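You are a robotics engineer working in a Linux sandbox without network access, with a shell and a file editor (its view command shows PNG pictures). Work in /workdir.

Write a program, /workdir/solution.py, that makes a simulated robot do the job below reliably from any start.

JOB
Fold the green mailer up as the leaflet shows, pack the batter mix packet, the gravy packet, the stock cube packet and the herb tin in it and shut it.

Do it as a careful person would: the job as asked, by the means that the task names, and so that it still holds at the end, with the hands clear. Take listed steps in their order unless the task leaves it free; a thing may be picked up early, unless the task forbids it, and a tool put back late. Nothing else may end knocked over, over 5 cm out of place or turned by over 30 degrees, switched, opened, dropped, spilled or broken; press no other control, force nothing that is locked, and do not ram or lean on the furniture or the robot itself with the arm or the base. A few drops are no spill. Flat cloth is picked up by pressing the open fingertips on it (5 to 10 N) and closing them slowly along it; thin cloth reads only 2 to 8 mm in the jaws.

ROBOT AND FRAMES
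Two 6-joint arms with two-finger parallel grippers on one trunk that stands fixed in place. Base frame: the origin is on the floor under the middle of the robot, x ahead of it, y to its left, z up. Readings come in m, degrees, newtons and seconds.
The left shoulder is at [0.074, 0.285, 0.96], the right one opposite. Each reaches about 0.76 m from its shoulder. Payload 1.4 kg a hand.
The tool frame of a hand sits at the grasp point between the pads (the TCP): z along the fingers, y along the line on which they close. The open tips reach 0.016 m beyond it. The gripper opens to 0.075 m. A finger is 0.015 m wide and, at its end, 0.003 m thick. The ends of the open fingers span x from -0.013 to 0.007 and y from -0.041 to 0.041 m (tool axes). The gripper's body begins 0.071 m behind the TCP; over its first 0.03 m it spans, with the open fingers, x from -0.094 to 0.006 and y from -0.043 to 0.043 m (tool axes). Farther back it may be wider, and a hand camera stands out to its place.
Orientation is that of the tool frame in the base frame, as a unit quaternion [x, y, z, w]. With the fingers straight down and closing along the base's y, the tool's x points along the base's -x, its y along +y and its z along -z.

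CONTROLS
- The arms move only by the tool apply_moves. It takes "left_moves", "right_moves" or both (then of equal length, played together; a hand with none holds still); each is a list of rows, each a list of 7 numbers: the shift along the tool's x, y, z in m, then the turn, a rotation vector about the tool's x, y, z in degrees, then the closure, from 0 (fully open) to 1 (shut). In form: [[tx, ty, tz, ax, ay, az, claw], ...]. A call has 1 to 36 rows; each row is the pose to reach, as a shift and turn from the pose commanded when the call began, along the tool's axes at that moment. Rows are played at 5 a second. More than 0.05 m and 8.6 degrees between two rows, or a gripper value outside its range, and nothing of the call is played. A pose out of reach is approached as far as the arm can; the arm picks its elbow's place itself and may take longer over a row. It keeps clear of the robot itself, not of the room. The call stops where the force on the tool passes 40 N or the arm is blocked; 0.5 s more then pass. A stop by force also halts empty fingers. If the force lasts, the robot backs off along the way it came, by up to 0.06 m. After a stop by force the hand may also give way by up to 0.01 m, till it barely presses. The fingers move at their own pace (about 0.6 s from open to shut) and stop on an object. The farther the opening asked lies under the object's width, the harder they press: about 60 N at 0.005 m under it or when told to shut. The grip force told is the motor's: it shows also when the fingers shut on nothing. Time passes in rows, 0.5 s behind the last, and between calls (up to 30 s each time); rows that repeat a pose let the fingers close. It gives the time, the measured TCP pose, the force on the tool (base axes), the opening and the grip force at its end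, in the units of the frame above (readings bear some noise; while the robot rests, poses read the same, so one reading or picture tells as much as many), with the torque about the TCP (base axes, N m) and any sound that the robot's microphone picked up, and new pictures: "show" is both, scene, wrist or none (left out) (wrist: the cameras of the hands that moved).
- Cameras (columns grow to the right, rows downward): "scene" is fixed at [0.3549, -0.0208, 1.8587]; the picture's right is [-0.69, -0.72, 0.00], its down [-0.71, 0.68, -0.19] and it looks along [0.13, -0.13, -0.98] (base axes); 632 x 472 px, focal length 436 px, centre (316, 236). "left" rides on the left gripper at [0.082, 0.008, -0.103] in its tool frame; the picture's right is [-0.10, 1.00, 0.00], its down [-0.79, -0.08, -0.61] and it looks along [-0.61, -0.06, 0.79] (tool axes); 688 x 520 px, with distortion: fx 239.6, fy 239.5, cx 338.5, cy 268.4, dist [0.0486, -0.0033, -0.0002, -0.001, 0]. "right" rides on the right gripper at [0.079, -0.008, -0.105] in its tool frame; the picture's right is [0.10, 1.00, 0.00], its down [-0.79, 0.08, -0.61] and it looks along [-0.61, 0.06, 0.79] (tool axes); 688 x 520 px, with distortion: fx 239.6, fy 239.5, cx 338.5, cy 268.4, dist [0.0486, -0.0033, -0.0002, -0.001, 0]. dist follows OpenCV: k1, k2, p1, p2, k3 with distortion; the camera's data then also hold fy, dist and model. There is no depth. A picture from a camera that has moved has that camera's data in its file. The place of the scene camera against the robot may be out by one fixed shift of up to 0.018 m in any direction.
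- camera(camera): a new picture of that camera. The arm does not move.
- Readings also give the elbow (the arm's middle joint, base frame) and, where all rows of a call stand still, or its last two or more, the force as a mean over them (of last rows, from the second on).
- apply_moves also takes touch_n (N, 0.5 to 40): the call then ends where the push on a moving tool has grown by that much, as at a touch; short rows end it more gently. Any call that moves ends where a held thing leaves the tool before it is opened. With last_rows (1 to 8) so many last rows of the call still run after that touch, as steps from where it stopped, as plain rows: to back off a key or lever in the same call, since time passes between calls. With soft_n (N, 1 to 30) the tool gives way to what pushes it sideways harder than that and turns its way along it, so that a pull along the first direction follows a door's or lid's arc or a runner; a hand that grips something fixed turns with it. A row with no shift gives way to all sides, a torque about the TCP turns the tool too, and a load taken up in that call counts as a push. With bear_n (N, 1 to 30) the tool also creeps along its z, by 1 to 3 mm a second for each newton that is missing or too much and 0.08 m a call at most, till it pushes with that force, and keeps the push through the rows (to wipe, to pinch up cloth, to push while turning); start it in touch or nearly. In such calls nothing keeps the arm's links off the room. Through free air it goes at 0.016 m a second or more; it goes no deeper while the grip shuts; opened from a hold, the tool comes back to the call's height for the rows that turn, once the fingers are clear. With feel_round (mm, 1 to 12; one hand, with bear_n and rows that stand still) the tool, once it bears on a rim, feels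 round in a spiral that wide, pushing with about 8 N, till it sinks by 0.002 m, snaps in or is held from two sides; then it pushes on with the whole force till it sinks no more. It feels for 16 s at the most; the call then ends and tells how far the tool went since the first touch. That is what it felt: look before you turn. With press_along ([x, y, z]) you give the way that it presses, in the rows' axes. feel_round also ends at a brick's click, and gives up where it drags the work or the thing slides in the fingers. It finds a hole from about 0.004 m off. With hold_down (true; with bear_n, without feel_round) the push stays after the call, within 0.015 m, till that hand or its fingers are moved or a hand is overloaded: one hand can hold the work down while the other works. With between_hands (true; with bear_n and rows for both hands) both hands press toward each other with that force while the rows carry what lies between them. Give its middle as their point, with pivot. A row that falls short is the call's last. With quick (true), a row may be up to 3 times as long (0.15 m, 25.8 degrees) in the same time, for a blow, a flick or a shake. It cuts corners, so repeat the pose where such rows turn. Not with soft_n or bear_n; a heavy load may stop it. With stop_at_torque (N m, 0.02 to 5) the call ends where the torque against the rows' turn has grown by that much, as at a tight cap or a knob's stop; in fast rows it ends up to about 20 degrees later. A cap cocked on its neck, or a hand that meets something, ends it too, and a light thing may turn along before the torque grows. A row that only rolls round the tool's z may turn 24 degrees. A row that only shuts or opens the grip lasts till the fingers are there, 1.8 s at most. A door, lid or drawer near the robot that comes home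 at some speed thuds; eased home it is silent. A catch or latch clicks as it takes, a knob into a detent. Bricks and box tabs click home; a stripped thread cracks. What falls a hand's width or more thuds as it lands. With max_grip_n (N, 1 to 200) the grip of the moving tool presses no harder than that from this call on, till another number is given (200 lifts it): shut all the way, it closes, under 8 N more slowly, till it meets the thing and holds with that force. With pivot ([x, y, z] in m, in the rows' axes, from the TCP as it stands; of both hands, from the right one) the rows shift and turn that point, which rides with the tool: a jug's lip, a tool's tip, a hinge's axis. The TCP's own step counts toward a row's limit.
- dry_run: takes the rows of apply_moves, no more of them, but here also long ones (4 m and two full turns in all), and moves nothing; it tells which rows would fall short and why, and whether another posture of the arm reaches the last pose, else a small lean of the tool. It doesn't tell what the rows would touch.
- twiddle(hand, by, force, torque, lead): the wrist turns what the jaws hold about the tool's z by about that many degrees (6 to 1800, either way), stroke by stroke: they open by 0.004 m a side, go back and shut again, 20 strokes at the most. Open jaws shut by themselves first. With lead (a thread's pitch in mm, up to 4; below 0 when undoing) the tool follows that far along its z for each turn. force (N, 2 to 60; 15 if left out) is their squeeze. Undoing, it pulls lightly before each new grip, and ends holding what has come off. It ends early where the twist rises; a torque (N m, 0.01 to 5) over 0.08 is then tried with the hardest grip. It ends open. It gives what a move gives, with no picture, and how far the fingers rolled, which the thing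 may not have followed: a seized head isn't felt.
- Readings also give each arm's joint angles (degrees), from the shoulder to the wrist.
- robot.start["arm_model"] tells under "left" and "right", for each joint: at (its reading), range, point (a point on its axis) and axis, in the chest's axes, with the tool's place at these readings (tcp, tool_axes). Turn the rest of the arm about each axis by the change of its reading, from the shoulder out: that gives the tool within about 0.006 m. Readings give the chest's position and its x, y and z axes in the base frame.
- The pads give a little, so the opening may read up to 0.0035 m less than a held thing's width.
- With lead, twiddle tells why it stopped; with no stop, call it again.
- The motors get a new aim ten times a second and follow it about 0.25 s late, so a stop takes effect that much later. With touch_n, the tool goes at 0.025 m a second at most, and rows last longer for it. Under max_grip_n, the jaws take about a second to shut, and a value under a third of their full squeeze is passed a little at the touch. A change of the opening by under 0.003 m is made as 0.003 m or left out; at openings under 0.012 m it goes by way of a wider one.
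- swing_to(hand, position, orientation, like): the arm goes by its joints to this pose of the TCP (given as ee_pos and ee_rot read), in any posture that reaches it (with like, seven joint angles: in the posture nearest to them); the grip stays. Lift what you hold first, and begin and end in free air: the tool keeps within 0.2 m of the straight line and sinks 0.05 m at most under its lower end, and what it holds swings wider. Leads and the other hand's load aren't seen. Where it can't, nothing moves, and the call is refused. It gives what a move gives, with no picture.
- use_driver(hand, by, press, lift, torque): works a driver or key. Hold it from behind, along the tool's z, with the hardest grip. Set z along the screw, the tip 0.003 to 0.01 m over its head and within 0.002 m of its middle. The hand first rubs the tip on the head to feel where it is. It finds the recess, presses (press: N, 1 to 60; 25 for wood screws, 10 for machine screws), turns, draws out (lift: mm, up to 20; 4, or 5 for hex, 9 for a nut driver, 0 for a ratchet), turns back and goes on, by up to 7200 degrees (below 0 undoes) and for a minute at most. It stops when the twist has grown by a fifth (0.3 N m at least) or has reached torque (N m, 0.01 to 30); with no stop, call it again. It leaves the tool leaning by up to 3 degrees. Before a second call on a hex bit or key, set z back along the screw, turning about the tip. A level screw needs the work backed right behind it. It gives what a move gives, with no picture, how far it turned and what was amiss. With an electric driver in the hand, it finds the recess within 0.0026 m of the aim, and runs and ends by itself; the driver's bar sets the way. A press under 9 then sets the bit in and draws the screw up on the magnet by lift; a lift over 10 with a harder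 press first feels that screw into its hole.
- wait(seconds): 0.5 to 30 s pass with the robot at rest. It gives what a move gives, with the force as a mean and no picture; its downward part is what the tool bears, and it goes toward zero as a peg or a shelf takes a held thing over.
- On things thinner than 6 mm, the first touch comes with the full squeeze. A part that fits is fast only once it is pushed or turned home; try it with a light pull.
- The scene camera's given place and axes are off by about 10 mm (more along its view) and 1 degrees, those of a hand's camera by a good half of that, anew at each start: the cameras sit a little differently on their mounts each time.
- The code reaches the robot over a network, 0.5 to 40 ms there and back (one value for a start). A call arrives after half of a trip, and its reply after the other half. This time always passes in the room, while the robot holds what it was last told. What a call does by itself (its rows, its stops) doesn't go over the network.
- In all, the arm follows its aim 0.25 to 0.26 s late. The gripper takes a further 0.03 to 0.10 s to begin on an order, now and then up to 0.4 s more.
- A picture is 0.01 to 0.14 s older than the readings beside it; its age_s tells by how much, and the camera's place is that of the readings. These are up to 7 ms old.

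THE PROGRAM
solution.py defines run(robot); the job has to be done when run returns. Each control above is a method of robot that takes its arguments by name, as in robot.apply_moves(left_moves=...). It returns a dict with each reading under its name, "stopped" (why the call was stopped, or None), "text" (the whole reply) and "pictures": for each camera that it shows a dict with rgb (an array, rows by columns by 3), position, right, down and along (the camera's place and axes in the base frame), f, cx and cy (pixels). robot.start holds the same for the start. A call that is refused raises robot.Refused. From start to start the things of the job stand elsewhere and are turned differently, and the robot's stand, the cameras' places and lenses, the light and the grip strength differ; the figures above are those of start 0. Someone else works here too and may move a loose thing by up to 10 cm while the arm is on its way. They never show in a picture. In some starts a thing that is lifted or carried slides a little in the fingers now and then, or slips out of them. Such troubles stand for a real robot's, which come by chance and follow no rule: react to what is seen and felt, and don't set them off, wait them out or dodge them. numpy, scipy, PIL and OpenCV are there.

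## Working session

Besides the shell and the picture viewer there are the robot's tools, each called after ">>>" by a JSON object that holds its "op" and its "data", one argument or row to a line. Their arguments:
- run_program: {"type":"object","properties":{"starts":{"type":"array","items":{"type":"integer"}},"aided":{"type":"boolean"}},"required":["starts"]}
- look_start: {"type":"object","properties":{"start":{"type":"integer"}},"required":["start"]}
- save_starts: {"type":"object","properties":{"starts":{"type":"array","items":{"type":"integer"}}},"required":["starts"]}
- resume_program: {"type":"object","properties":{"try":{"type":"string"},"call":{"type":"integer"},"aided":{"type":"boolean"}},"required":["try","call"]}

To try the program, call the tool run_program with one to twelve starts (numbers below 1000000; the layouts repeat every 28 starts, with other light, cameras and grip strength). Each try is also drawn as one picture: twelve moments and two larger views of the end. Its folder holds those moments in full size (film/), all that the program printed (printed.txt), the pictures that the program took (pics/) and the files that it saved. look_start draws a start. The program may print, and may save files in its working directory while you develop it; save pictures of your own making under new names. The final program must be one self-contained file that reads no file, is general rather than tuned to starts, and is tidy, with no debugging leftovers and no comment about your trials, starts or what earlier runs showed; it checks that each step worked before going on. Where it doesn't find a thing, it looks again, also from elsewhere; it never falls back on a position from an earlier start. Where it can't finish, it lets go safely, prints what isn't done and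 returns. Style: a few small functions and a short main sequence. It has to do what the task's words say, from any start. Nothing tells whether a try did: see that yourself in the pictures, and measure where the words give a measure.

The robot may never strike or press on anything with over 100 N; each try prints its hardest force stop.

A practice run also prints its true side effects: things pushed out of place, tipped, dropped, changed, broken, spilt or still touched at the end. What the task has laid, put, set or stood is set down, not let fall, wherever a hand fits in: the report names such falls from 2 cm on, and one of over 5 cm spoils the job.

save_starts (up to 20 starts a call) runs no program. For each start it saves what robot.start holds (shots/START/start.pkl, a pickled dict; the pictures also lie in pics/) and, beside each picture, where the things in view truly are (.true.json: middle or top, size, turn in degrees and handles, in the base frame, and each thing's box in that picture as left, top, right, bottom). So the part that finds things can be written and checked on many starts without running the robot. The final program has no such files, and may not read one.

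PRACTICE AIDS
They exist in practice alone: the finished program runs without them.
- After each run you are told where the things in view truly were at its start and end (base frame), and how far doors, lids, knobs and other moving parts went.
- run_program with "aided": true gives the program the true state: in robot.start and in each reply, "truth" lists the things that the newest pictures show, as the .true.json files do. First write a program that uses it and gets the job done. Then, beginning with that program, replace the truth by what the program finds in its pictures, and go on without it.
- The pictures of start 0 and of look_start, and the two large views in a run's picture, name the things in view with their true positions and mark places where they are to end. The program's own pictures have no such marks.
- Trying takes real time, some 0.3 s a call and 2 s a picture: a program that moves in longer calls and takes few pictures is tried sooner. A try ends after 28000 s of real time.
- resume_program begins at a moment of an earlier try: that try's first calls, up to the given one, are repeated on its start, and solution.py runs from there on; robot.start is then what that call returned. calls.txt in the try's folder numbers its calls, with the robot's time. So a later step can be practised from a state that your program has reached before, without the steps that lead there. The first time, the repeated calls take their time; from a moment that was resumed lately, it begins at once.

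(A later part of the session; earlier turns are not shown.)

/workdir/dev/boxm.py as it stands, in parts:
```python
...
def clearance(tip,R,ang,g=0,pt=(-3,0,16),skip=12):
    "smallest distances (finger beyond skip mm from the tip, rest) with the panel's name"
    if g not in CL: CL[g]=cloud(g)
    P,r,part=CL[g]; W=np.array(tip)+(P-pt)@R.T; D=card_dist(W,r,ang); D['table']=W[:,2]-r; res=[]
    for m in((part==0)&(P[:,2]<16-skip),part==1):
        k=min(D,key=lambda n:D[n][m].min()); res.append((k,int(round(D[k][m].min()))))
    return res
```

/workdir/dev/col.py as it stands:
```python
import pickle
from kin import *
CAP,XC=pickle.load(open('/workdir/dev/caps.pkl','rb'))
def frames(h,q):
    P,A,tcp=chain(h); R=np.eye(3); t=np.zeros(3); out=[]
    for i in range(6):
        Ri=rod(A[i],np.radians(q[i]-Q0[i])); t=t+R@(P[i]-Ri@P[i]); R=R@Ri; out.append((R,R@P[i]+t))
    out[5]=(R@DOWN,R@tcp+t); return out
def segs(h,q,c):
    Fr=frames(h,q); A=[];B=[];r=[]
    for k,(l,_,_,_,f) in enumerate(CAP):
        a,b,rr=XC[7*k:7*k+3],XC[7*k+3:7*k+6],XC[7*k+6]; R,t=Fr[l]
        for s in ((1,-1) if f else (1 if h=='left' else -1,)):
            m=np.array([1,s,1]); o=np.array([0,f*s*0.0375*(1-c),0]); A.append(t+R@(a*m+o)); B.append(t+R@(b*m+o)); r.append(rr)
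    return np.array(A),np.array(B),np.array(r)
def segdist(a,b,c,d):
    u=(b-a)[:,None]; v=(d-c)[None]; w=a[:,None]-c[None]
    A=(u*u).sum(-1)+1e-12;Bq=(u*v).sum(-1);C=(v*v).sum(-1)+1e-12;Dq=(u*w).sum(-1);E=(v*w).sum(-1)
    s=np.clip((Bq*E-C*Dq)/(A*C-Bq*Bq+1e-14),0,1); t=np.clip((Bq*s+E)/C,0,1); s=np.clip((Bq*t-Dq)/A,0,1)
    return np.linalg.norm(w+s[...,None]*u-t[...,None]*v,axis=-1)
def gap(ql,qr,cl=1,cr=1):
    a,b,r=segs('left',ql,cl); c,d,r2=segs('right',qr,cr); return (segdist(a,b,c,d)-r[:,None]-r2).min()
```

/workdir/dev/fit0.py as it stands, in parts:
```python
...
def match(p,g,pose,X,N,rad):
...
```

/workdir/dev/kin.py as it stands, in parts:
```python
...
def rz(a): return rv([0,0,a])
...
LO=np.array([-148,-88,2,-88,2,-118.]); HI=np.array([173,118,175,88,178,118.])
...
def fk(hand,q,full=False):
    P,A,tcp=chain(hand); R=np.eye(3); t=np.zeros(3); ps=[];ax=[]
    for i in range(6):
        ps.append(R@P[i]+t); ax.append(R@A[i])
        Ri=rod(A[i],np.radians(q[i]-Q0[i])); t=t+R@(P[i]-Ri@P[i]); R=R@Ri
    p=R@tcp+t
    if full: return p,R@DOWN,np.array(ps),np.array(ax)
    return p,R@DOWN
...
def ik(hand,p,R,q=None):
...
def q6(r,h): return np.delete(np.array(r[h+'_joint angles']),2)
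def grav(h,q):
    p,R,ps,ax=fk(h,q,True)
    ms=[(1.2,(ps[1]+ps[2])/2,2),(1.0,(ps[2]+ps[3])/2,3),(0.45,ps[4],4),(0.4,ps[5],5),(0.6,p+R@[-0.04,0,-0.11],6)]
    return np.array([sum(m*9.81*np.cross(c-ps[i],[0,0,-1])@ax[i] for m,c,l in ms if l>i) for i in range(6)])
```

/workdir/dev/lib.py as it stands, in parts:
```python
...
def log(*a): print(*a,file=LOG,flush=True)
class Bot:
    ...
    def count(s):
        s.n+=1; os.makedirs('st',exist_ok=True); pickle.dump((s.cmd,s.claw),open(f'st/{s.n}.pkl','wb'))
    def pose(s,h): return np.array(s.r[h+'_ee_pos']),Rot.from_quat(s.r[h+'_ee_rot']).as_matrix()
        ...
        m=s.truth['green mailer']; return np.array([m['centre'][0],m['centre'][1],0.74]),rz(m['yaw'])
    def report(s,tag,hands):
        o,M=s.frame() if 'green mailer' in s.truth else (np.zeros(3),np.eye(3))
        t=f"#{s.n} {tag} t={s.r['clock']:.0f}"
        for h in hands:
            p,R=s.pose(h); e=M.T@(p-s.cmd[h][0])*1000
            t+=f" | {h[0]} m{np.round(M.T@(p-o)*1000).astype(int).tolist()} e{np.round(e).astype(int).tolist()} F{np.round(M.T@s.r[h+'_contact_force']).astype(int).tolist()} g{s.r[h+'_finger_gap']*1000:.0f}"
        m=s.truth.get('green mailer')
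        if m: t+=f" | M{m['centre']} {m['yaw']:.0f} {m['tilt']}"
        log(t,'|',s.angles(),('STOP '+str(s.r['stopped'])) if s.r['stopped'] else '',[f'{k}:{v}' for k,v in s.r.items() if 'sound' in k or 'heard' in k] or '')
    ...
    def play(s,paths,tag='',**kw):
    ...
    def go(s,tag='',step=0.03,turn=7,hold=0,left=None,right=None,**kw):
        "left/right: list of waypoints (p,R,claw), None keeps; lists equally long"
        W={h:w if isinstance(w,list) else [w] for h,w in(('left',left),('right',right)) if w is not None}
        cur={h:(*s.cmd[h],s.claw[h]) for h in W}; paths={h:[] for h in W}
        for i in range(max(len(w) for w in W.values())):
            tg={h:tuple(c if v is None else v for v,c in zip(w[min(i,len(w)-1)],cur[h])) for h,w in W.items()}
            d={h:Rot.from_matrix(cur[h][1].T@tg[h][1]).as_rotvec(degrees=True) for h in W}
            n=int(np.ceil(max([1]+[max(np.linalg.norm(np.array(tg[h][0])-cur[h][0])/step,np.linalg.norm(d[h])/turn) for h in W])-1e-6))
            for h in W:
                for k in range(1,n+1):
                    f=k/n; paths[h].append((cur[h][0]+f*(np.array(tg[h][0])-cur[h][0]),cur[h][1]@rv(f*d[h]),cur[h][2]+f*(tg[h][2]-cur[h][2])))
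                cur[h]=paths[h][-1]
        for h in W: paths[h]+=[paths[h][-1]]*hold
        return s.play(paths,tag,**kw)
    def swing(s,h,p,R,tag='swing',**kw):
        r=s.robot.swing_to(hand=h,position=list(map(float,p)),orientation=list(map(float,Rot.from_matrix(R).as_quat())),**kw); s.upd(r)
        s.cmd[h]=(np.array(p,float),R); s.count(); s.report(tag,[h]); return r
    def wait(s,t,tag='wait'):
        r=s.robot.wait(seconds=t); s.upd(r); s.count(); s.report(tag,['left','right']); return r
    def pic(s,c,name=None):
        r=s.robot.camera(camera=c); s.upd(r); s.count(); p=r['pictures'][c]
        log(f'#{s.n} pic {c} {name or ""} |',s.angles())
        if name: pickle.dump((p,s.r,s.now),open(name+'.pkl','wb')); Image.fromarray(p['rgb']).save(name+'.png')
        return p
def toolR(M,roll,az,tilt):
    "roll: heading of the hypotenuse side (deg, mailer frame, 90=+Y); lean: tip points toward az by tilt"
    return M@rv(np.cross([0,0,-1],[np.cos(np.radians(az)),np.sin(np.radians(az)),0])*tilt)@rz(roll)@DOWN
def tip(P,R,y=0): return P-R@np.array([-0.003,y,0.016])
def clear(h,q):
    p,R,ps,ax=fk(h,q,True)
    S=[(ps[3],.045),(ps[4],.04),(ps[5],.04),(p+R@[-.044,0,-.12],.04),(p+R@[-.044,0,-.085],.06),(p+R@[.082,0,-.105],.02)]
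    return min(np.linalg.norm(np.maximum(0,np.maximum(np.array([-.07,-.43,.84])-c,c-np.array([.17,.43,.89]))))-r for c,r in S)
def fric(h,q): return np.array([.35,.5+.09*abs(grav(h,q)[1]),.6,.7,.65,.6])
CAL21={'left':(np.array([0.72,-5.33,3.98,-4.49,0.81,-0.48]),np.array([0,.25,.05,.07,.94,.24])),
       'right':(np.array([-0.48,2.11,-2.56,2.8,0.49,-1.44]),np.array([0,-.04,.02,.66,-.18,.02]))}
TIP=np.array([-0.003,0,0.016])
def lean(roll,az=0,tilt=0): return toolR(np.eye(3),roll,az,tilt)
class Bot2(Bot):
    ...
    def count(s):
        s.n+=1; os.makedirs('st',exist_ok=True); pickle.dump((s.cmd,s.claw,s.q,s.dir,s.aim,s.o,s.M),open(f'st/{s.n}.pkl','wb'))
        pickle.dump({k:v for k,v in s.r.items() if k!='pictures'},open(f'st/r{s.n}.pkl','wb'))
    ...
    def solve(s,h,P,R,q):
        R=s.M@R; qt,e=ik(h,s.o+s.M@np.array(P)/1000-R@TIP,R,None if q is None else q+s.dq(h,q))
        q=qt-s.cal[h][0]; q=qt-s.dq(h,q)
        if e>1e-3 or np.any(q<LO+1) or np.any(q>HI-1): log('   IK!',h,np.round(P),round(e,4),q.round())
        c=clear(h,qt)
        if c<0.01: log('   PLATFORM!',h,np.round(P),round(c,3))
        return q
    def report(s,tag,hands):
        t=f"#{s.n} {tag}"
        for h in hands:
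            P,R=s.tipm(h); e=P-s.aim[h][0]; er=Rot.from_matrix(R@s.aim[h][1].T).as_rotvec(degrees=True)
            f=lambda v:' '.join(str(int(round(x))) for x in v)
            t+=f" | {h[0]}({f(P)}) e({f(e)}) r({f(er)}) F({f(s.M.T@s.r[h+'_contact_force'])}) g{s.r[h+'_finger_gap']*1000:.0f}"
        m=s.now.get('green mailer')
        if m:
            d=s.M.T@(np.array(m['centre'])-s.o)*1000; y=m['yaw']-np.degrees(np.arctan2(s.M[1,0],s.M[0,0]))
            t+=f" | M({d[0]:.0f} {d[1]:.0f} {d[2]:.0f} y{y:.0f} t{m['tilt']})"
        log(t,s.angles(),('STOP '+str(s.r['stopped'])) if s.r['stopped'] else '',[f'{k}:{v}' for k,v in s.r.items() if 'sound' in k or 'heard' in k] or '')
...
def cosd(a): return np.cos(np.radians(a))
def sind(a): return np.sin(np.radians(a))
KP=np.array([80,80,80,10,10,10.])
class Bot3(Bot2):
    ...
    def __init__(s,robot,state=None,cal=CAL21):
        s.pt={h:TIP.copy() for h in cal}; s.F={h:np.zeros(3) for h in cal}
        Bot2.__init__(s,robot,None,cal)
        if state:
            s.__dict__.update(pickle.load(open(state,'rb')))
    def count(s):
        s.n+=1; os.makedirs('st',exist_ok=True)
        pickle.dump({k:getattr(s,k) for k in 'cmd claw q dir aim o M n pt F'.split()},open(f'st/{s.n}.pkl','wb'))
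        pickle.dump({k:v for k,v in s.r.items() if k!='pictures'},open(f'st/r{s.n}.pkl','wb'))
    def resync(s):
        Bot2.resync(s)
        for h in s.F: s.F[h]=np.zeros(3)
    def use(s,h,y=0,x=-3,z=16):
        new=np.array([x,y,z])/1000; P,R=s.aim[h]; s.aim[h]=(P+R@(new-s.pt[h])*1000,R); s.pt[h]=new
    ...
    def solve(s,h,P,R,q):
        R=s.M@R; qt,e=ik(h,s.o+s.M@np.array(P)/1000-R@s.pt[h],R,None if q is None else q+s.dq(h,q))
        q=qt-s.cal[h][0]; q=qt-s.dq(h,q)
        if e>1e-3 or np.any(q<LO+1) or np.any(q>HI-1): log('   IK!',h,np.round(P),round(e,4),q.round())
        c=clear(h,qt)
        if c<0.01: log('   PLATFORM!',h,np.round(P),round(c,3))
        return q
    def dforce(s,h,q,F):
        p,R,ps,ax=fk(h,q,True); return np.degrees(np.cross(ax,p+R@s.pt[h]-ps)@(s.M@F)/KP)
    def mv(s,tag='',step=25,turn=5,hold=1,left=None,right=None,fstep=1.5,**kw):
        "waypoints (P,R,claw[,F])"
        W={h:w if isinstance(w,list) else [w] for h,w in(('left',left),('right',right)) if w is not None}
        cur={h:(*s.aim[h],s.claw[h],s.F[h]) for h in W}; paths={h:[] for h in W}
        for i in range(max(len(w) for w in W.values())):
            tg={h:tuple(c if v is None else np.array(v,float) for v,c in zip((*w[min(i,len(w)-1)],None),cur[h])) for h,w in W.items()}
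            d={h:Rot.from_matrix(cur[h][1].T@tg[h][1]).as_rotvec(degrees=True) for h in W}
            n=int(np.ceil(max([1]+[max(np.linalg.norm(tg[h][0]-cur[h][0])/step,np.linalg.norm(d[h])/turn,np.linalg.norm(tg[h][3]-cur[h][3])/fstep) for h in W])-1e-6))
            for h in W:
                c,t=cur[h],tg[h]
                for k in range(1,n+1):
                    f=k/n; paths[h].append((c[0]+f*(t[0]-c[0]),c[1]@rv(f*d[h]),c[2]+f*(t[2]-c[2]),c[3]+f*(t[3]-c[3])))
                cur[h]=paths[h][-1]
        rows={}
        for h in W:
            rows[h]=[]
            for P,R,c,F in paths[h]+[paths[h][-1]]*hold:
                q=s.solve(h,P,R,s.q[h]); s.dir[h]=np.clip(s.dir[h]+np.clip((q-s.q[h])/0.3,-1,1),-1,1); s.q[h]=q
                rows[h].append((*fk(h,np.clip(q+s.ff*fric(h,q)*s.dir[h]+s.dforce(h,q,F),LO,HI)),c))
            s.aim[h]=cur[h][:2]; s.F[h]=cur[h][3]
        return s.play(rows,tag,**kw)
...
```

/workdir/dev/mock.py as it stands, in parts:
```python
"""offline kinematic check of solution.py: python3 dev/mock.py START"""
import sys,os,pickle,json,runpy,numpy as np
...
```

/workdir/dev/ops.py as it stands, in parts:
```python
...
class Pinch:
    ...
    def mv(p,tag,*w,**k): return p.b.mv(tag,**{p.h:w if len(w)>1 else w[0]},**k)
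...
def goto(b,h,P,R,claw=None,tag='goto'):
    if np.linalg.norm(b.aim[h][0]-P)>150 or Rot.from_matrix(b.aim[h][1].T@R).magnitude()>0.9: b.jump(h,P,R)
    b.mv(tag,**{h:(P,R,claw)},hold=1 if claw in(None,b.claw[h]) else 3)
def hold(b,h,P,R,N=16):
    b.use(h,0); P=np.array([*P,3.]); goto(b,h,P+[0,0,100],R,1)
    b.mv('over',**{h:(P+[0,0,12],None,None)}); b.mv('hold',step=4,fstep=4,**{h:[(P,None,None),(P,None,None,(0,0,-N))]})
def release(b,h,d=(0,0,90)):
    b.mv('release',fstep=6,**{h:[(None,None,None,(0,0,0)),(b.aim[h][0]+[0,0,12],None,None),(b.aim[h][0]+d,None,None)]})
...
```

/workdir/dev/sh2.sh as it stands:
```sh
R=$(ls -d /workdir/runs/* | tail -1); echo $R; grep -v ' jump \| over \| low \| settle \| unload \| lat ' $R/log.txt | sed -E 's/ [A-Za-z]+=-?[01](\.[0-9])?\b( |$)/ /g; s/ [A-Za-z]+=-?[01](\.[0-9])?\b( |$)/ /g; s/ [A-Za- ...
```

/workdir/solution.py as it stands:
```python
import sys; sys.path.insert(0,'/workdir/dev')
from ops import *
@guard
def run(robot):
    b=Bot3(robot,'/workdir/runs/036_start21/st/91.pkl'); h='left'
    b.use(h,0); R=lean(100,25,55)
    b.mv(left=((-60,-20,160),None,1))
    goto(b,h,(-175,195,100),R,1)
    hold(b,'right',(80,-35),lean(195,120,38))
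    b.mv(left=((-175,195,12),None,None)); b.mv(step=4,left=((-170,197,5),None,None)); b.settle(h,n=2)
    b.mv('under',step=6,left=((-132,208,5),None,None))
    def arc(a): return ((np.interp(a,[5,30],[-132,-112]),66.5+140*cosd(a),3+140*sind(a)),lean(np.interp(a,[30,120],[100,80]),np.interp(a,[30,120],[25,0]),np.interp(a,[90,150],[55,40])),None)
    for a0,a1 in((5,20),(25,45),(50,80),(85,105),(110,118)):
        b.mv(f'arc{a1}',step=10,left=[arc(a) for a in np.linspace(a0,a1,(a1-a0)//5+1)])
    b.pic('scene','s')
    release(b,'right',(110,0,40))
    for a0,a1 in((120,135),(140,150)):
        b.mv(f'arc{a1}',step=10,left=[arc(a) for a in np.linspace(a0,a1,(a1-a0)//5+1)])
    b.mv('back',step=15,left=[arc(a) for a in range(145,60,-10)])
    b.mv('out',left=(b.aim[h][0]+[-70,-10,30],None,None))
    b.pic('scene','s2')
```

```bash
cd /workdir; python3 - <<'E'
import pickle
r=pickle.load(open('runs/033_start21/st/r31.pkl','rb')); print(r['stopped']); print([k for k in r if k!='truth'])
r=pickle.load(open('runs/037_start21/st/r98.pkl','rb')); print({k:v for k,v in r.items() if 'reach' in k}); print(r['text'][:1200])
E
cat > dev/plan.py <<'E'
import os,sys; os.makedirs('/tmp/mock',exist_ok=True); os.chdir('/tmp/mock'); sys.path.insert(0,'/workdir/dev')
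from lib import *
from boxm import clearance
POSES=((.355,.12),(.36,.163),(.355,.25),(.415,.12),(.415,.25))
def Q(h,P,R,o=(0.36,0.163),yaw=-90,y=0,N=0,m=5,pc=0.012):
    M=rz(yaw); R=M@R; pt=TIP+[0,y/1000,0]; q,e=ik(h,np.array([*o,.74])+M@np.array(P)/1000-R@pt,R)
    p,RR,ps,ax=fk(h,q,True); qc=q+np.degrees(np.cross(ax,p+RR@pt-ps)@[0,0,-N]/KP)
    return q if e<1e-3 and all(np.all(x>LO+m) and np.all(x<HI-m) and clear(h,x)>pc for x in(q,qc)) else None
def ok(h,P,R,**k): return ''.join('-' if Q(h,P,R,o=o,**k) is None else 'x' for o in POSES)
E
cat > /tmp/a.py <<'E'
import sys; sys.path.insert(0,'/workdir/dev')
from plan import *
res=[]
for tip in((80,-15,3),(85,-35,3)):
  for az in(200,180,160,140,120):
    for tilt in(30,40,50):
      for roll in(60,90,120,150,180,210,240):
        R=lean(roll,az,tilt); k=ok('right',tip,R,N=15)
        if k.count('x')<5: continue
        best=None
        for B in range(100,160,5):
            c=clearance(tip,R,dict(B=B,F=19,RI=22,LW=22),skip=30)
            if min(c[0][1],c[1][1])<6: break
            best=B
        if best: res.append((best,tip,az,tilt,roll,c))
for r in sorted(res,reverse=True)[:10]: print(r)
print(Q('right',(80,-35,3),lean(195,120,38),N=16,pc=-1))
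q=Q('right',(80,-35,3),lean(195,120,38),N=16,pc=-1); p,RR,ps,ax=fk('right',q,True); qc=q+np.degrees(np.cross(ax,p+RR@TIP-ps)@[0,0,-16]/KP); print(qc,clear('right',q),clear('right',qc))
E
python3 /tmp/a.py
```

```text
stopped in row 2 (left hand): the force on the tool passed its limit at 40 N (the readings are from after the stop); the commanded pose is now the measured one
['stopped', 'text', 'clock', 'left_ee_pos', 'left_ee_rot', 'left_contact_force', 'left_ft_torque', 'left_finger_gap', 'left_gripper_force', 'left_joint angles', 'left_elbow', 'right_ee_pos', 'right_ee_rot', 'right_contact_force', 'right_ft_torque', 'right_finger_gap', 'right_gripper_force', 'right_joint angles', 'right_elbow', "left joints allow a turn about the tool's z of", 'chest position', 'chest axes', 'stops so far', 'stopped in row 2 (left hand)']
{'right hand out of reach, approached as far as the arm can': "row 7 (row 7: the arm would meet the robot's body; short by 0.014 m and 3.0 degrees)"}
clock: 170.9
left_ee_pos: [0.5411, 0.3504, 0.8534]
left_ee_rot: [-0.095, 0.882, -0.439, 0.142]
left_contact_force: [-0.8, -0.5, -0.4]
left_ft_torque: [0.02, 0.04, 0.0]
left_finger_gap: 0.0
left_gripper_force: 12.0
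left_joint angles: [-21.9, 62.0, 0.0, 54.1, 60.9, 35.1, -8.1]
left_elbow: [0.295, 0.3939, 1.0838]
right_ee_pos: [0.3027, 0.0754, 0.7611]
right_ee_rot: [0.741, -0.583, 0.1, -0.319]
right_contact_force: [-2.8, -0.5, 19.3]
right_ft_torque: [-0.03, -0.07, -0.04]
right_finger_gap: 0.0
right_gripper_force: 39.4
right_joint angles: [68.1, 40.1, 0.0, 116.3, -10.4, 110.4, -41.8]
right_elbow: [0.1309, -0.124, 1.1619]
right hand out of reach, approached as far as the arm can: row 7 (row 7: the arm would meet the robot's body; short by 0.014 m and 3.0 degrees)
right joints allow a turn about the tool's z of: [100.0, 0.0]
chest position: [-0.0002, -0.0001, 0.9602]
chest axes: [[1.0, 0.0, 0.0003], [0.0, 1.0, 0.0], [-0.0003, 0.0, 1.0]]
(125, (85, -35, 3), 160, 40, 210, [('RO', 18), ('RW', -1)])
(125, (85, -35, 3), 140, 30, 210, [('base', 24), ('RW', -1)])
(125, (85, -35, 3), 120, 30, 180, [('base', 23), ('Tuck', -6)])
(120, (85, -35, 3), 180, 50, 240, [('RO', 14), ('RW', 0)])
(120, (85, -35, 3), 160, 30, 210, [('RO', 23), ('RW', -1)])
(120, (85, -35, 3), 140, 30, 180, [('base', 23), ('Lid', -1)])
(120, (80, -15, 3), 160, 40, 240, [('base', 20), ('RW', -1)])
(120, (80, -15, 3), 140, 40, 180, [('base', 18), ('Lid', -1)])
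(120, (80, -15, 3), 140, 30, 210, [('RW', 23), ('RW', -1)])
(120, (80, -15, 3), 120, 30, 210, [('base', 25), ('RW', 5)])
[ 66.9799  43.0478 112.0519  -7.0697 111.7377 -44.3162]
[ 66.9799  48.0454 114.9844   1.9453 104.4179 -42.081 ] 0.02312251293204557 -0.006196052782472199
```

```bash
cd /workdir; python3 - <<'E'
s=open('solution.py').read()
s=s.replace("hold(b,'right',(80,-35),lean(195,120,38))","hold(b,'right',(85,-35),lean(205,150,33))")
s=s.replace("""    b.mv('under',step=6,left=((-132,208,5),None,None))
""","""    b.mv('under',step=6,left=((-132,208,5),None,None)); b.mv('under',step=5,left=((-104,212,5),None,None))
    b.mv('lift',step=4,left=((-92,212,22),None,None)); b.pic(h,'a')
""")
s=s.replace("np.interp(a,[5,30],[-132,-112]),66.5+140*cosd(a),3+140*sind(a)","np.interp(a,[10,20],[-88,-80]),66.5+145*cosd(a),3+145*sind(a)").replace("((5,20),(25,45)","((10,20),(25,45)").replace("[-70,-10,30]","[-100,-10,40]")
open('solution.py','w').write(s)
E
python3 dev/mock.py 21 /workdir/runs/036_start21/st/r91.pkl; grep '!\|EXC' /tmp/mock/log.txt
```

```text
mock done 27 calls 42 s
```

>>> {"op": "resume_program", "data": {
  "try": "036_start21",
  "call": 91,
  "aided": true
}}

```text
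start 21: the program ran to its end; ended at 207 s after 27 calls; force stops 0; side effects: none; picture: runs/038_start21/film.png
truly, at the start (base frame, m): green mailer middle [0.414, 0.092, 0.741], turned -101.0 degrees; batter mix packet middle [0.533, -0.244, 0.755], turned -33.0 degrees; green mailer inside top [0.418, 0.091, 0.743], turned -101.0 degrees; gravy packet middle [0.489, -0.304, 0.754], turned -38.0 degrees; stock cube packet middle [0.445, -0.363, 0.753], turned -34.0 degrees; herb tin middle [0.401, -0.423, 0.754], turned -39.0 degrees; green mailer right front ear middle [0.291, -0.021, 0.741], turned to -0.0 degrees (shut 90.0, open 0.0); green mailer front wall middle [0.317, 0.112, 0.741], turned to 0.0 degrees (shut 90.0, open 0.0); green mailer right outer wall middle [0.386, -0.046, 0.741], turned to 0.0 degrees (shut 90.0, open 0.0); green mailer right wall top middle [0.378, -0.081, 0.741], turned to 0.0 degrees (shut 90.0, open 0.0); green mailer right inner wall middle [0.371, -0.116, 0.741], turned to 0.0 degrees (shut 90.0, open 0.0); green mailer right back ear middle [0.483, -0.06, 0.741], turned to 0.0 degrees (shut 90.0, open 0.0); small steel tray middle [0.469, -0.331, 0.746], turned -36.0 degrees; green mailer left front ear middle [0.345, 0.243, 0.741], turned to -0.0 degrees (shut 90.0, open 0.0); green mailer back wall middle [0.511, 0.072, 0.741], turned to -0.0 degrees (shut 90.0, open 0.0); green mailer left outer wall middle [0.442, 0.23, 0.741], turned to 0.0 degrees (shut 90.0, open 0.0)
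truly, at the end (base frame, m): green mailer middle [0.281, 0.084, 0.742], turned -75.0 degrees; batter mix packet middle [0.533, -0.244, 0.755], turned -33.0 degrees; gravy packet middle [0.489, -0.304, 0.754], turned -38.0 degrees; stock cube packet middle [0.445, -0.363, 0.753], turned -34.0 degrees; herb tin middle [0.401, -0.423, 0.754], turned -39.0 degrees; green mailer right outer wall middle [0.318, -0.052, 0.741], turned to -0.0 degrees (shut 90.0, open 0.0); green mailer right wall top middle [0.328, -0.086, 0.742], turned to 0.2 degrees (shut 90.0, open 0.0); green mailer right inner wall middle [0.337, -0.118, 0.754], turned to 21.8 degrees (shut 90.0, open 0.0); green mailer right back ear middle [0.402, -0.022, 0.763], turned to -1.4 degrees (shut 90.0, open 0.0); green mailer right front ear middle [0.224, -0.072, 0.751], turned to 1.1 degrees (shut 90.0, open 0.0); green mailer left lid wing middle [0.392, 0.236, 0.845], turned to 34.2 degrees (shut 90.0, open 0.0); green mailer right lid wing middle [0.465, 0.009, 0.836], turned to 0.3 degrees (shut 90.0, open 0.0); green mailer back wall middle [0.367, 0.108, 0.765], turned to 45.9 degrees (shut 90.0, open 0.0); green mailer front wall middle [0.187, 0.058, 0.751], turned to 16.9 degrees (shut 90.0, open 0.0); green mailer lid middle [0.432, 0.126, 0.835], turned to 0.1 degrees (shut 90.0, open 0.0); green mailer tuck flap middle [0.495, 0.143, 0.902], turned to -0.4 degrees (shut 90.0, open 0.0)
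truly, parts that move: green mailer right front ear turns from 90 (shut) to 0 (open) degrees: -0 at the start, -0 to 4.4 on the way, 1.1 at the end; green mailer front wall turns from 90 (shut) to 0 (open) degrees: 0 at the start, 0 to 19.2 on the way, 16.9 at the end; green mailer right outer wall turns from 90 (shut) to 0 (open) degrees: 0 at the start, 0 to 5.6 on the way, -0 at the end; green mailer right wall top turns from 90 (shut) to 0 (open) degrees: 0 at the start, -0.6 to 0.2 on the way, 0.2 at the end; green mailer right inner wall turns from 90 (shut) to 0 (open) degrees: 0 at the start, 0 to 21.8 on the way, 21.8 at the end; green mailer right back ear turns from 90 (shut) to 0 (open) degrees: 0 at the start, -2.8 to 3.9 on the way, -1.4 at the end; green mailer left front ear turns from 90 (shut) to 0 (open) degrees: -0 at the start, -0 to -0 on the way, 0 at the end; green mailer back wall turns from 90 (shut) to 0 (open) degrees: -0 at the start, -0 to 45.9 on the way, 45.9 at the end
```

```bash
cd /workdir; dev/sh2.sh | sed 's/ LI=62[.0-9]*//; s/ RI=21[.0-9]*//; s/ F=19[.0-9]*//'
```

```text
/workdir/runs/038_start21
#92  | l(-59 -21.6 159.9) e(1 -2 0) F(0 -2 0) g50 | M(-1 -0 2 y0 t0) LW=22.4  
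#94 goto | l(-180 193.6 102.8) e(-5 -1 3) F(2 -2 -1) g17 | M(-1 -0 2 y0 t0) LW=22.4  
#96 goto | r(81 -35.4 113.4) e(-4 0 10) F(-1 0 1) g0 | M(-1 -0 2 y0 t0) LW=22.4  
#98 hold | r(86 -43.9 2.5) e(1 -9 -1) F(2 -4 22) g0 | M(-2 1 1 y0 t0) LW=22.4  
#99  | l(-178 188.9 3.2) e(-3 -6 -9) F(1 -2 1) g0 | M(-2 1 1 y0 t0) LW=22.4  
#100  | l(-173 196.5 2.4) e(-3 0 -3) F(0 -1 1) g0 | M(-2 1 1 y0 t0) LW=22.4  
#103 under | l(-135 206.6 2.6) e(-3 -1 -2) F(-2 2 -1) g0 | M(-2 1 1 y0 t0) LW=22.4  
#104 under | l(-115 214.4 2.8) e(-11 2 -2) F(-4 2 0) g0 | M(-1 3 1 y-1 t0) LW=36.2  
#105 lift | l(-104 215.2 13.9) e(-12 3 -8) F(-4 4 -2) g0 | M(-1 4 2 y-1 t0) LW=49.4  
#106 pic left a | LW=49.4
#107 arc20 | l(-96 210.6 45.0) e(-16 8 -8) F(-4 4 -2) g0 | M(-0 5 10 y-2 t4) B=6.1 Lid=2 LW=51.9 RFe=3.2 RBe=3.9 RO=4.5  
#108 arc45 | l(-95 180.8 89.9) e(-15 12 -16) F(-3 5 -2) g0 | M(-0 6 12 y-2 t6) F=17 B=22 Lid=10.5 LW=51.8 RFe=4.4 RBe=3.8 RO=5.6  
#109 arc80 | l(-95 102.4 131.6) e(-15 11 -14) F(-3 4 -2) g0 | M(2 9 5 y-3 t2) F=17 Lid=7 LW=56.4  
#110 arc105 | l(-93 42.2 135.8) e(-13 13 -7) F(-4 3 -1) g0 | M(2 9 6 y-3 t2) F=17 Lid=6.5 LW=63.9 RBe=-2.8 RO=2.3  
#111 arc118 | l(-93 15.1 127.1) e(-13 17 -4) F(-6 4 1) g0 | M(2 9 5 y-3 t2) F=17 Lid=5.9 LW=65.5 RO=2  
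#112 pic scene s | F=17 Lid=5.9 LW=65.5 RO=2
#113 release | r(196 -36.3 42.7) e(1 -1 0) F(-2 0 -2) g0 | M(63 -71 2 y19 t0) LW=36.2  
#114 arc135 | l(-81 -35.0 105.0) e(-1 1 -1) F(-1 1 1) g0 | M(73 -77 2 y17 t0) LW=37 LI=61.4  
#115 arc150 | l(-80 -60.1 75.9) e(0 -1 0) F(-2 1 0) g0 | M(75 -78 2 y17 t0) LW=35.2 LI=61.3  
#116 back | l(-81 125.6 131.9) e(-1 -2 -3) F(0 -3 1) g0 | M(74 -76 2 y15 t0) B=45.9 LW=34.2  
#117 out | l(-181 118.5 172.1) e(-1 1 -2) F(2 -3 0) g0 | M(74 -76 2 y15 t0) F=16.9 B=45.9 LW=34.2  
#118 pic scene s2 | F=16.9 B=45.9 LW=34.2
```

```bash
cd /workdir; cat > /tmp/a.py <<'E'
import sys,glob,re,os; sys.path.insert(0,'/workdir/dev'); os.chdir('/tmp/mock')
from lib import *
D={'left':[],'right':[]}
for run in sorted(glob.glob('/workdir/runs/03[3-8]_start21')):
    for l in open(run+'/log.txt'):
        m=re.match(r'#(\d+) (over|up|goto|low|back|out|drag|release|) \|',l)
        if not m: continue
        n=int(m[1]); 
        if not os.path.exists(f'{run}/st/r{n-1}.pkl'): continue
        st=pickle.load(open(f'{run}/st/{n}.pkl','rb')); r=pickle.load(open(f'{run}/st/r{n}.pkl','rb')); r0=pickle.load(open(f'{run}/st/r{n-1}.pkl','rb'))
        for h in D:
            if f'| {h[0]}(' not in l or np.abs(st['F'][h]).max()>0: continue
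            q=ik(h,np.array(r[h+'_ee_pos']),Rot.from_quat(r[h+'_ee_rot']).as_matrix(),q6(r,h))[0]; qc=ik(h,*st['cmd'][h],q)[0]
            D[h].append((qc-q,st['dir'][h],q-q6(r0,h),grav(h,q),st['q'][h]-q))
np.set_printoptions(precision=2)
for h in D:
    u,d,mv,g,e=map(np.array,zip(*D[h])); print(h,len(u))
    for j in range(6):
        m=(abs(d[:,j])>.99)&(mv[:,j]*d[:,j]>0.7)
        if m.sum()<4: continue
        A=np.c_[d[m,j],d[m,j]*abs(g[m,j]),np.ones(m.sum()),g[m,j]] if j in(1,2) else np.c_[d[m,j],np.ones(m.sum())]
        x=np.linalg.lstsq(A,u[m,j],rcond=None)[0]; print(' J',j+1,m.sum(),x,'rms',np.std(A@x-u[m,j]).round(2),'g',g[m,j].min().round(1),g[m,j].max().round(1),'err rms',np.sqrt(np.mean(e[m,j]**2)).round(2))
        if h=='left' and j in(0,3,4): print('   ',(u[m,j]*d[m,j]).round(1)[:30])
E
python3 /tmp/a.py
```

```text
left 48
 J 1 18 [ 0.36 -0.01] rms 0.21 g 0.0 0.0 err rms 0.21
    [ 0.4  0.6  0.4  0.4  0.3  0.3  0.6  0.8  0.6  0.3  0.3  0.   0.4  0.4 -0.1  0.4  0.5  0.1]
 J 2 42 [ 0.28  0.11  0.45 -0.07] rms 0.51 g 4.1 12.1 err rms 0.55
 J 3 29 [-0.52  0.25  0.75 -0.2 ] rms 0.48 g 3.1 5.0 err rms 0.52
 J 4 41 [1.13 0.24] rms 0.71 g -0.5 0.9 err rms 0.83
    [0.7 0.5 3.6 2.  1.  1.  0.5 0.5 0.7 0.6 1.4 1.  1.8 1.4 0.4 0.4 0.7 1.1 0.4 0.6 0.7 0.8 0.5 0.5 0.8 0.7 3.1 1.  0.4 0.8]
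 J 5 15 [1.11 0.  ] rms 0.65 g -0.3 0.4 err rms 0.8
    [ 0.6  0.6  2.1  1.1  0.9  2.   1.1  0.7  2.   0.8  2.2  0.9  1.   0.6 -0.1]
 J 6 19 [ 0.7 -0.1] rms 0.37 g -0.0 0.0 err rms 0.4
right 6
 J 2 4 [-36.41   6.41  37.45  -6.4 ] rms 0.0 g 5.8 8.9 err rms 2.05
 J 3 4 [ 4446.91 -1190.53 -4422.87  1184.16] rms 0.0 g 3.1 4.0 err rms 0.37
```

```bash
cd /workdir; python3 - <<'E'
s=open('dev/lib.py').read()
a=s.index("        rows={}\n        for h in W:\n            rows[h]=[]\n            for P,R,c,F in paths[h]")
b=s.index("    def report(s,tag,hands):",a)
s=s[:a]+'''        for h in W: paths[h]+=[paths[h][-1]]*hold
        n=len(paths[h]); chunk=track or n
        for a in range(0,n,chunk):
            rows={}
            for h in W:
                rows[h]=[]
                if not track and not keep: s.I[h]=np.zeros(6)
                for P,R,c,F in paths[h][a:a+chunk]:
                    q=s.solve(h,P,R,s.q[h]); s.dir[h]=np.clip(s.dir[h]+np.clip((q-s.q[h])/0.3,-1,1),-1,1); s.q[h]=q
                    qc=np.clip(q+s.ff*fric(h,q)*s.dir[h]+s.dforce(h,q,F)+s.I[h],LO,HI)
                    if clear(h,qc)<0.005: log('   PLATFORM cmd!',h,np.round(P))
                    rows[h].append((*fk(h,qc),c))
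                s.aim[h]=(P,R); s.F[h]=F
            s.quiet=a+chunk<n and not verbose
            r=s.play(rows,tag,**kw); s.quiet=False
            if r['stopped']: break
            if track:
                for h in W:
                    q=ik(h,*s.pose(h),q6(s.r,h))[0]; p,R,ps,ax=fk(h,q,True)
                    lim=np.degrees(cap*np.linalg.norm(np.cross(ax,p+R@s.pt[h]-ps),axis=1)/KP)+.7
                    s.I[h]=np.clip(s.I[h]+gain*(s.q[h]-q),-lim,lim)
        return r
'''+s[b:]
s=s.replace("left=None,right=None,fstep=1.5,**kw):","left=None,right=None,fstep=1.5,track=0,gain=.7,cap=4,keep=False,verbose=False,**kw):")
s=s.replace("s.F={h:np.zeros(3) for h in cal}\n","s.F={h:np.zeros(3) for h in cal}; s.I={h:np.zeros(6) for h in cal}; s.quiet=False\n")
s=s.replace("'cmd claw q dir aim o M n pt F'","'cmd claw q dir aim o M n pt F I'")
s=s.replace("for h in s.F: s.F[h]=np.zeros(3)","for h in s.F: s.F[h]=np.zeros(3); s.I[h]=np.zeros(6)")
i=s.rindex("    def report(s,tag,hands):")
s=s[:i]+s[i:].replace("        t=f\"#{s.n} {tag}\"","        if s.quiet and not s.r['stopped']: return\n        t=f\"#{s.n} {tag}\"")
s+='''    def both(s,name=None):
        r=s.play({h:[(*s.cmd[h],s.claw[h])] for h in s.cmd},'both',show='both')
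        if name:
            for c,p in r.get('pictures',{}).items(): pickle.dump((p,{k:v for k,v in s.r.items() if k!='pictures'},s.now),open(f'{name}_{c}.pkl','wb')); Image.fromarray(p['rgb']).save(f'{name}_{c}.png')
'''
open('dev/lib.py','w').write(s)
E
cat > /tmp/a.py <<'E'
import sys; sys.path.insert(0,'/workdir/dev')
from plan import *
for az in(0,20,35,50):
  for tilt in(55,62,68):
    R=lean(az+90,az,tilt)
    print(az,tilt,[ok('left',P,R,y=37.5*np.sign((R.T@[0,0,-1])[1]),m=3) for P in((-165,190,3),(-110,212,3),(-110,140,128),(-110,66,148))],clearance((-110,212,2),R,dict(LW=22,LI=62),g=75,pt=(-3,37.5*np.sign((R.T@[0,0,-1])[1]),16)))
E
python3 /tmp/a.py
```

```text
0 55 ['-----', '-----', 'x----', 'xx-x-'] [('LW', -1), ('LW', 42)]
0 62 ['-----', '-----', '-----', 'x----'] [('LW', -1), ('table', 38)]
0 68 ['-----', '-----', '-----', 'x----'] [('LW', 3), ('table', 29)]
20 55 ['xx---', 'xx---', 'xxxx-', 'xxxxx'] [('LW', -1), ('LW', 38)]
20 62 ['xx-x-', 'xx-x-', 'xxxx-', 'xxxxx'] [('LW', -1), ('LW', 37)]
20 68 ['xx-x-', 'xx-x-', 'xxxx-', 'xxxx-'] [('LW', 1), ('LI', 29)]
35 55 ['xxxx-', 'xxxxx', 'xxxxx', 'xxxxx'] [('LW', -1), ('LW', 37)]
35 62 ['xxxx-', 'xxxxx', 'xxxxx', 'xxxxx'] [('LW', -1), ('LW', 36)]
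35 68 ['xxxx-', 'xxxxx', 'xxxxx', 'xxxxx'] [('LW', -1), ('table', 29)]
50 55 ['xxxxx', 'xxxxx', 'xxxxx', 'xxxxx'] [('LW', -1), ('LW', 36)]
50 62 ['xxxxx', 'xxxxx', 'xxxxx', 'xxxxx'] [('LW', -1), ('LW', 33)]
50 68 ['xxxxx', 'xxxxx', 'xxxxx', 'xxxxx'] [('LW', -1), ('table', 29)]
```

```bash
cd /workdir; cat > solution.py <<'E'
import sys; sys.path.insert(0,'/workdir/dev')
from ops import *
@guard
def run(robot):
    b=Bot3(robot,'/workdir/runs/036_start21/st/91.pkl'); h='left'
    b.use(h,0); b.mv(left=((-60,-20,160),None,0)); b.both()
    R=lean(130,40,64); b.use(h,37.5*np.sign((R.T@[0,0,-1])[1]))
    goto(b,h,(-165,170,100),R,0)
    hold(b,'right',(40,5),lean(160,150,33))
    b.mv(left=((-165,170,20),None,None)); b.mv('down',step=5,track=2,left=((-160,175,4),None,None))
    b.mv('under',step=6,track=3,left=((-108,212,4),None,None))
    def arc(a):
        az=np.interp(a,[10,50],[40,15]); return ((-105,66.5+145*cosd(a),3+145*sind(a)),lean(90+az,az,64),None)
    for a0,a1 in((3,12),(15,30),(35,50),(55,68)):
        b.mv(f'arc{a1}',step=10,track=3,left=[arc(a) for a in np.linspace(a0,a1,4)])
    b.mv('back',step=15,left=[arc(a) for a in(55,40,25,18)])
    b.mv('out',left=(b.aim[h][0]+[-80,-20,20],None,None))
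    release(b,'right'); b.both('s1')
    hold(b,'right',(160,-25),lean(100,170,30),N=18)
    b.use(h,0)
    def arc(a,X=-78):
        az=np.interp(a,[20,60,120],[25,10,0]); return ((X,66.5+120*cosd(a),3+120*sind(a)),lean(90+az,az,np.interp(a,[90,150],[58,45])),1)
    b.mv('pre',left=arc(14,-185),hold=3); b.mv('in',step=12,track=3,left=arc(14))
    for a0,a1 in((20,45),(50,75),(80,105),(110,135),(140,155)):
        b.mv(f'arc{a1}',step=12,track=3,left=[arc(a) for a in np.arange(a0,a1+1,5)])
    b.both('s2')
    b.mv('back',step=20,left=[arc(a) for a in range(145,60,-10)])
    b.mv('out',left=(b.aim[h][0]+[-110,0,30],None,None))
    b.both('s3')
E
python3 dev/mock.py 21 /workdir/runs/036_start21/st/r91.pkl; grep '!\|EXC' /tmp/mock/log.txt
```

```text
mock done 58 calls 68 s
   IK! left [-166.  117.  136.] 0.0 [-24.  62.  51.  90.  34. -25.]
   IK! left [-188.  117.  142.] 0.0305 [-26.  67.  41.  93.  34. -29.]
   IK! left [-188.  117.  142.] 0.0305 [-26.  67.  41.  93.  34. -29.]
```

```bash
cd /workdir; sed -i 's/b.aim\[h\]\[0\]+\[-110,0,30\],None,None/b.aim[h][0]+[-110,0,20],lean(115,25,50),None/' solution.py; python3 dev/mock.py 21 /workdir/runs/036_start21/st/r91.pkl; grep '!\|EXC' /tmp/mock/log.txt
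```

```text
mock done 58 calls 67 s
```

>>> {"op": "resume_program", "data": {
  "try": "036_start21",
  "call": 91,
  "aided": true
}}

```text
start 21: the program ran to its end; ended at 236 s after 58 calls; force stops 0; side effects: kit box right side is still touched; picture: runs/039_start21/film.png
truly, at the start (base frame, m): green mailer middle [0.414, 0.092, 0.741], turned -101.0 degrees; batter mix packet middle [0.533, -0.244, 0.755], turned -33.0 degrees; green mailer inside top [0.418, 0.091, 0.743], turned -101.0 degrees; gravy packet middle [0.489, -0.304, 0.754], turned -38.0 degrees; stock cube packet middle [0.445, -0.363, 0.753], turned -34.0 degrees; herb tin middle [0.401, -0.423, 0.754], turned -39.0 degrees; green mailer right front ear middle [0.291, -0.021, 0.741], turned to -0.0 degrees (shut 90.0, open 0.0); green mailer front wall middle [0.317, 0.112, 0.741], turned to 0.0 degrees (shut 90.0, open 0.0); green mailer right outer wall middle [0.386, -0.046, 0.741], turned to 0.0 degrees (shut 90.0, open 0.0); green mailer right wall top middle [0.378, -0.081, 0.741], turned to 0.0 degrees (shut 90.0, open 0.0); green mailer right inner wall middle [0.371, -0.116, 0.741], turned to 0.0 degrees (shut 90.0, open 0.0); green mailer right back ear middle [0.483, -0.06, 0.741], turned to 0.0 degrees (shut 90.0, open 0.0); small steel tray middle [0.469, -0.331, 0.746], turned -36.0 degrees; green mailer left front ear middle [0.345, 0.243, 0.741], turned to -0.0 degrees (shut 90.0, open 0.0); green mailer back wall middle [0.511, 0.072, 0.741], turned to -0.0 degrees (shut 90.0, open 0.0); green mailer left outer wall middle [0.442, 0.23, 0.741], turned to 0.0 degrees (shut 90.0, open 0.0)
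truly, at the end (base frame, m): green mailer middle [0.311, 0.169, 0.742], turned -75.0 degrees; batter mix packet middle [0.533, -0.244, 0.755], turned -33.0 degrees; green mailer inside top [0.315, 0.17, 0.743], turned -75.0 degrees; gravy packet middle [0.489, -0.304, 0.754], turned -38.0 degrees; stock cube packet middle [0.445, -0.363, 0.753], turned -34.0 degrees; herb tin middle [0.401, -0.423, 0.754], turned -39.0 degrees; green mailer right wall top middle [0.356, -0.002, 0.742], turned to 1.7 degrees (shut 90.0, open 0.0); green mailer right inner wall middle [0.364, -0.034, 0.754], turned to 21.8 degrees (shut 90.0, open 0.0); green mailer right outer wall middle [0.347, 0.033, 0.741], turned to -0.1 degrees (shut 90.0, open 0.0); green mailer right front ear middle [0.253, 0.014, 0.753], turned to 1.0 degrees (shut 90.0, open 0.0); green mailer left lid wing middle [0.385, 0.312, 0.866], turned to 23.5 degrees (shut 90.0, open 0.0); green mailer right back ear middle [0.422, 0.059, 0.77], turned to -0.6 degrees (shut 90.0, open 0.0); green mailer left back ear middle [0.353, 0.319, 0.77], turned to -0.5 degrees (shut 90.0, open 0.0); green mailer lid middle [0.423, 0.198, 0.862], turned to 1.1 degrees (shut 90.0, open 0.0); green mailer tuck flap middle [0.457, 0.207, 0.949], turned to 0.1 degrees (shut 90.0, open 0.0); green mailer right lid wing middle [0.455, 0.081, 0.863], turned to 0.3 degrees (shut 90.0, open 0.0)
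truly, parts that move: green mailer right front ear turns from 90 (shut) to 0 (open) degrees: -0 at the start, -0 to 3.6 on the way, 1 at the end; green mailer front wall turns from 90 (shut) to 0 (open) degrees: 0 at the start, 0 to 19.2 on the way, 19.2 at the end; green mailer right outer wall turns from 90 (shut) to 0 (open) degrees: 0 at the start, -0.1 to 5.2 on the way, -0.1 at the end; green mailer right wall top turns from 90 (shut) to 0 (open) degrees: 0 at the start, -0.6 to 10.6 on the way, 1.7 at the end; green mailer right inner wall turns from 90 (shut) to 0 (open) degrees: 0 at the start, 0 to 21.8 on the way, 21.8 at the end; green mailer right back ear turns from 90 (shut) to 0 (open) degrees: 0 at the start, -4.9 to 3.5 on the way, -0.6 at the end; green mailer left front ear turns from 90 (shut) to 0 (open) degrees: -0 at the start, -0 to -0 on the way, 0 at the end; green mailer back wall turns from 90 (shut) to 0 (open) degrees: -0 at the start, -0 to 134.6 on the way, 66.9 at the end
```

```bash
cd /workdir; dev/sh2.sh | sed 's/ LI=62[.0-9]*//; s/ RI=21[.0-9]*//; s/ F=19[.0-9]*//'
```

```text
/workdir/runs/039_start21
#92  | l(-60 -20.1 159.3) e(0 0 -1) F(0 -2 0) g75 | M(-1 -0 2 y0 t0) LW=22.4  
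#93 both | l(-61 -21.4 159.1) e(-1 -1 -1) F(0 -2 -1) g75 | r(554 -59.0 218.5) e(-6 1 -2) F(-1 -3 -2) g75 | M(-1 -0 2 y0 t0) LW=22.4  
#95 goto | l(-169 164.9 101.4) e(-4 -5 1) F(2 -2 0) g75 | M(-1 -0 2 y0 t0) LW=22.4  
#97 goto | r(44 -0.8 107.2) e(4 -6 4) F(2 -1 0) g0 | M(-1 -0 2 y0 t0) LW=22.4  
#99 hold | r(39 -1.6 4.3) e(-1 -7 1) F(3 -2 23) g0 | M(-1 -0 1 y0 t0) LW=22.4  
#100  | l(-170 168.2 15.0) e(-5 -2 -5) F(0 -1 1) g75 | M(-1 -0 1 y0 t0) LW=22.4  
#103 down | l(-162 176.5 4.1) e(-2 1 0) F(-1 -2 2) g75 | M(-1 -0 1 y0 t0) LW=22.4  
#107 under | l(-111 211.4 3.2) e(-3 -1 -1) F(0 -1 2) g75 | M(-1 -0 1 y0 t0) LW=25.1  
#109 arc12 | l(-107 208.6 28.2) e(-2 0 -5) F(-1 2 -3) g75 | M(-1 -0 1 y0 t0) B=8 Lid=3.2 LW=35  
#112 arc30 | l(-107 191.4 73.3) e(-2 -1 -2) F(-1 0 -4) g75 | M(-1 -0 1 y0 t0) B=26.4 Lid=7.1 LW=37.1  
#115 arc50 | l(-106 163.4 119.9) e(-1 4 6) F(0 -1 -1) g75 | M(-1 1 1 y0 t0) B=47.1 Lid=7.8 LW=35.3  
#118 arc68 | l(-104 122.8 139.4) e(1 2 2) F(-4 4 -3) g75 | M(-1 1 1 y0 t0) B=64.2 Lid=8.3 LW=34.6  
#119 back | l(-104 202.8 44.2) e(1 -2 -4) F(-1 0 0) g75 | M(-1 1 1 y0 t0) B=24.7 LW=23.6  
#120 out | l(-187 183.1 62.7) e(-2 -1 -5) F(1 -1 0) g75 | M(-1 1 1 y0 t0) B=24.7 LW=23.6  
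#121 release | r(40 2.8 88.9) e(0 -2 -4) F(0 -1 -2) g0 | M(-1 1 2 y0 t0) B=24.6 LW=23.6  
#122 both | l(-187 182.2 62.6) e(-2 -2 -5) F(1 -2 1) g75 | r(41 2.1 88.5) e(1 -3 -4) F(0 -1 -1) g0 | M(-1 1 2 y0 t0) B=24.6 LW=23.6  
#124 goto | r(162 -18.3 95.5) e(2 7 -8) F(0 1 0) g0 | M(-1 1 2 y0 t0) LW=23.6  
#126 hold | r(166 -27.3 0.2) e(6 -2 -3) F(2 1 24) g0 | M(-2 1 2 y0 t0) LW=23.5  
#127 pre | l(-183 181.9 29.2) e(2 -1 -3) F(1 -1 0) g48 | M(-2 1 2 y0 t0) LW=23.5  
#131 in | l(-82 184.8 30.6) e(-4 2 -1) F(-3 3 -1) g0 | M(-1 2 12 y0 t5) B=22.3 LW=38 RFe=3.6 RBe=3.5 RO=5  
#134 arc45 | l(-77 151.1 88.8) e(1 0 1) F(0 1 -1) g0 | M(1 2 30 y0 t11) B=37.9 LW=35.5 RFe=2 RO=4.5 RT=6.9  
#137 arc75 | l(-82 101.5 122.4) e(-4 4 4) F(-4 5 1) g0 | M(-2 -18 43 y6 t16) B=49.4 LW=24.4 RO=5 RT=10.6  
#140 arc105 | l(-78 32.4 117.7) e(0 -3 -1) F(-3 3 -2) g0 | M(-8 -44 29 y14 t11) B=77.6 LW=23.5 RFe=2.5 RBe=-4.9 RO=4.8 RT=6.1  
#143 arc135 | l(-76 -18.1 89.9) e(2 0 2) F(-1 2 -1) g0 | M(-11 -46 2 y15 t0) B=108.3 Lid=3.7 LW=23.5  
#145 arc155 | l(-79 -38.1 55.5) e(-1 4 2) F(-1 0 2) g0 | M(-11 -46 2 y15 t0) B=134.6 LW=23.5  
#146 both | l(-79 -37.7 55.1) e(-1 5 1) F(0 3 3) g0 | r(160 -30.5 0.1) e(0 -5 -3) F(0 0 20) g0 | M(-11 -46 2 y15 t0) B=134.6 LW=23.5  
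#147 back | l(-80 115.0 108.3) e(-2 -2 -3) F(1 -2 0) g0 | M(-11 -46 2 y15 t0) B=66.9 LW=23.5  
#148 out | l(-187 114.3 129.1) e(1 -3 -3) F(0 1 -1) g0 | M(-11 -46 2 y15 t0) LW=23.5  
#149 both | l(-187 114.3 129.3) e(1 -3 -2) F(1 0 -1) g0 | r(160 -30.5 0.1) e(0 -5 -3) F(1 1 20) g0 | M(-11 -46 2 y15 t0) LW=23.5  
```

```bash
cd /workdir; cat > /tmp/a.py <<'E'
import sys; sys.path.insert(0,'/workdir/dev')
from plan import *
for X in(-40,):
 for az in(90,60,40):
  print(X,az,[(t,ok('left',(X,-122,3),lean(0,az,t),m=3)) for t in(15,20,25,30,35)])
for roll in(150,180,200):
  for az,t in((150,30),(170,35),(190,35)):
    R=lean(roll,az,t); print(roll,az,t,ok('right',(70,25,3),R,N=15),[clearance((70,25,3),R,dict(B=84,F=F,RI=22,LW=22),skip=30) for F in(90,165)])
E
python3 /tmp/a.py
```

```text
-40 90 [(15, '---xx'), (20, '---xx'), (25, '---xx'), (30, '-----'), (35, '-----')]
-40 60 [(15, '---xx'), (20, '---xx'), (25, '---xx'), (30, '---xx'), (35, '-----')]
-40 40 [(15, '---xx'), (20, '---xx'), (25, '---xx'), (30, '---xx'), (35, '---xx')]
150 150 30 xxxxx [[('base', 24), ('Lid', -1)], [('F', 14), ('Lid', -1)]]
150 170 35 xxxxx [[('Lid', 10), ('Lid', -1)], [('Lid', 10), ('Lid', -1)]]
150 190 35 xxxx- [[('Lid', -1), ('RW', -18)], [('Lid', -1), ('RW', -18)]]
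180 150 30 xxxxx [[('base', 23), ('RFe', 26)], [('F', 16), ('RW', 28)]]
180 170 35 xxxxx [[('base', 21), ('RW', 14)], [('F', 19), ('RW', 14)]]
180 190 35 xxxx- [[('RBe', 18), ('Lid', -1)], [('RBe', 18), ('Lid', -1)]]
200 150 30 xxxxx [[('base', 23), ('F', 16)], [('F', 17), ('RW', 29)]]
200 170 35 xxxxx [[('base', 21), ('RW', 14)], [('F', 21), ('RW', 14)]]
200 190 35 xxxxx [[('RBe', 16), ('RW', -1)], [('RBe', 16), ('RW', -1)]]
```

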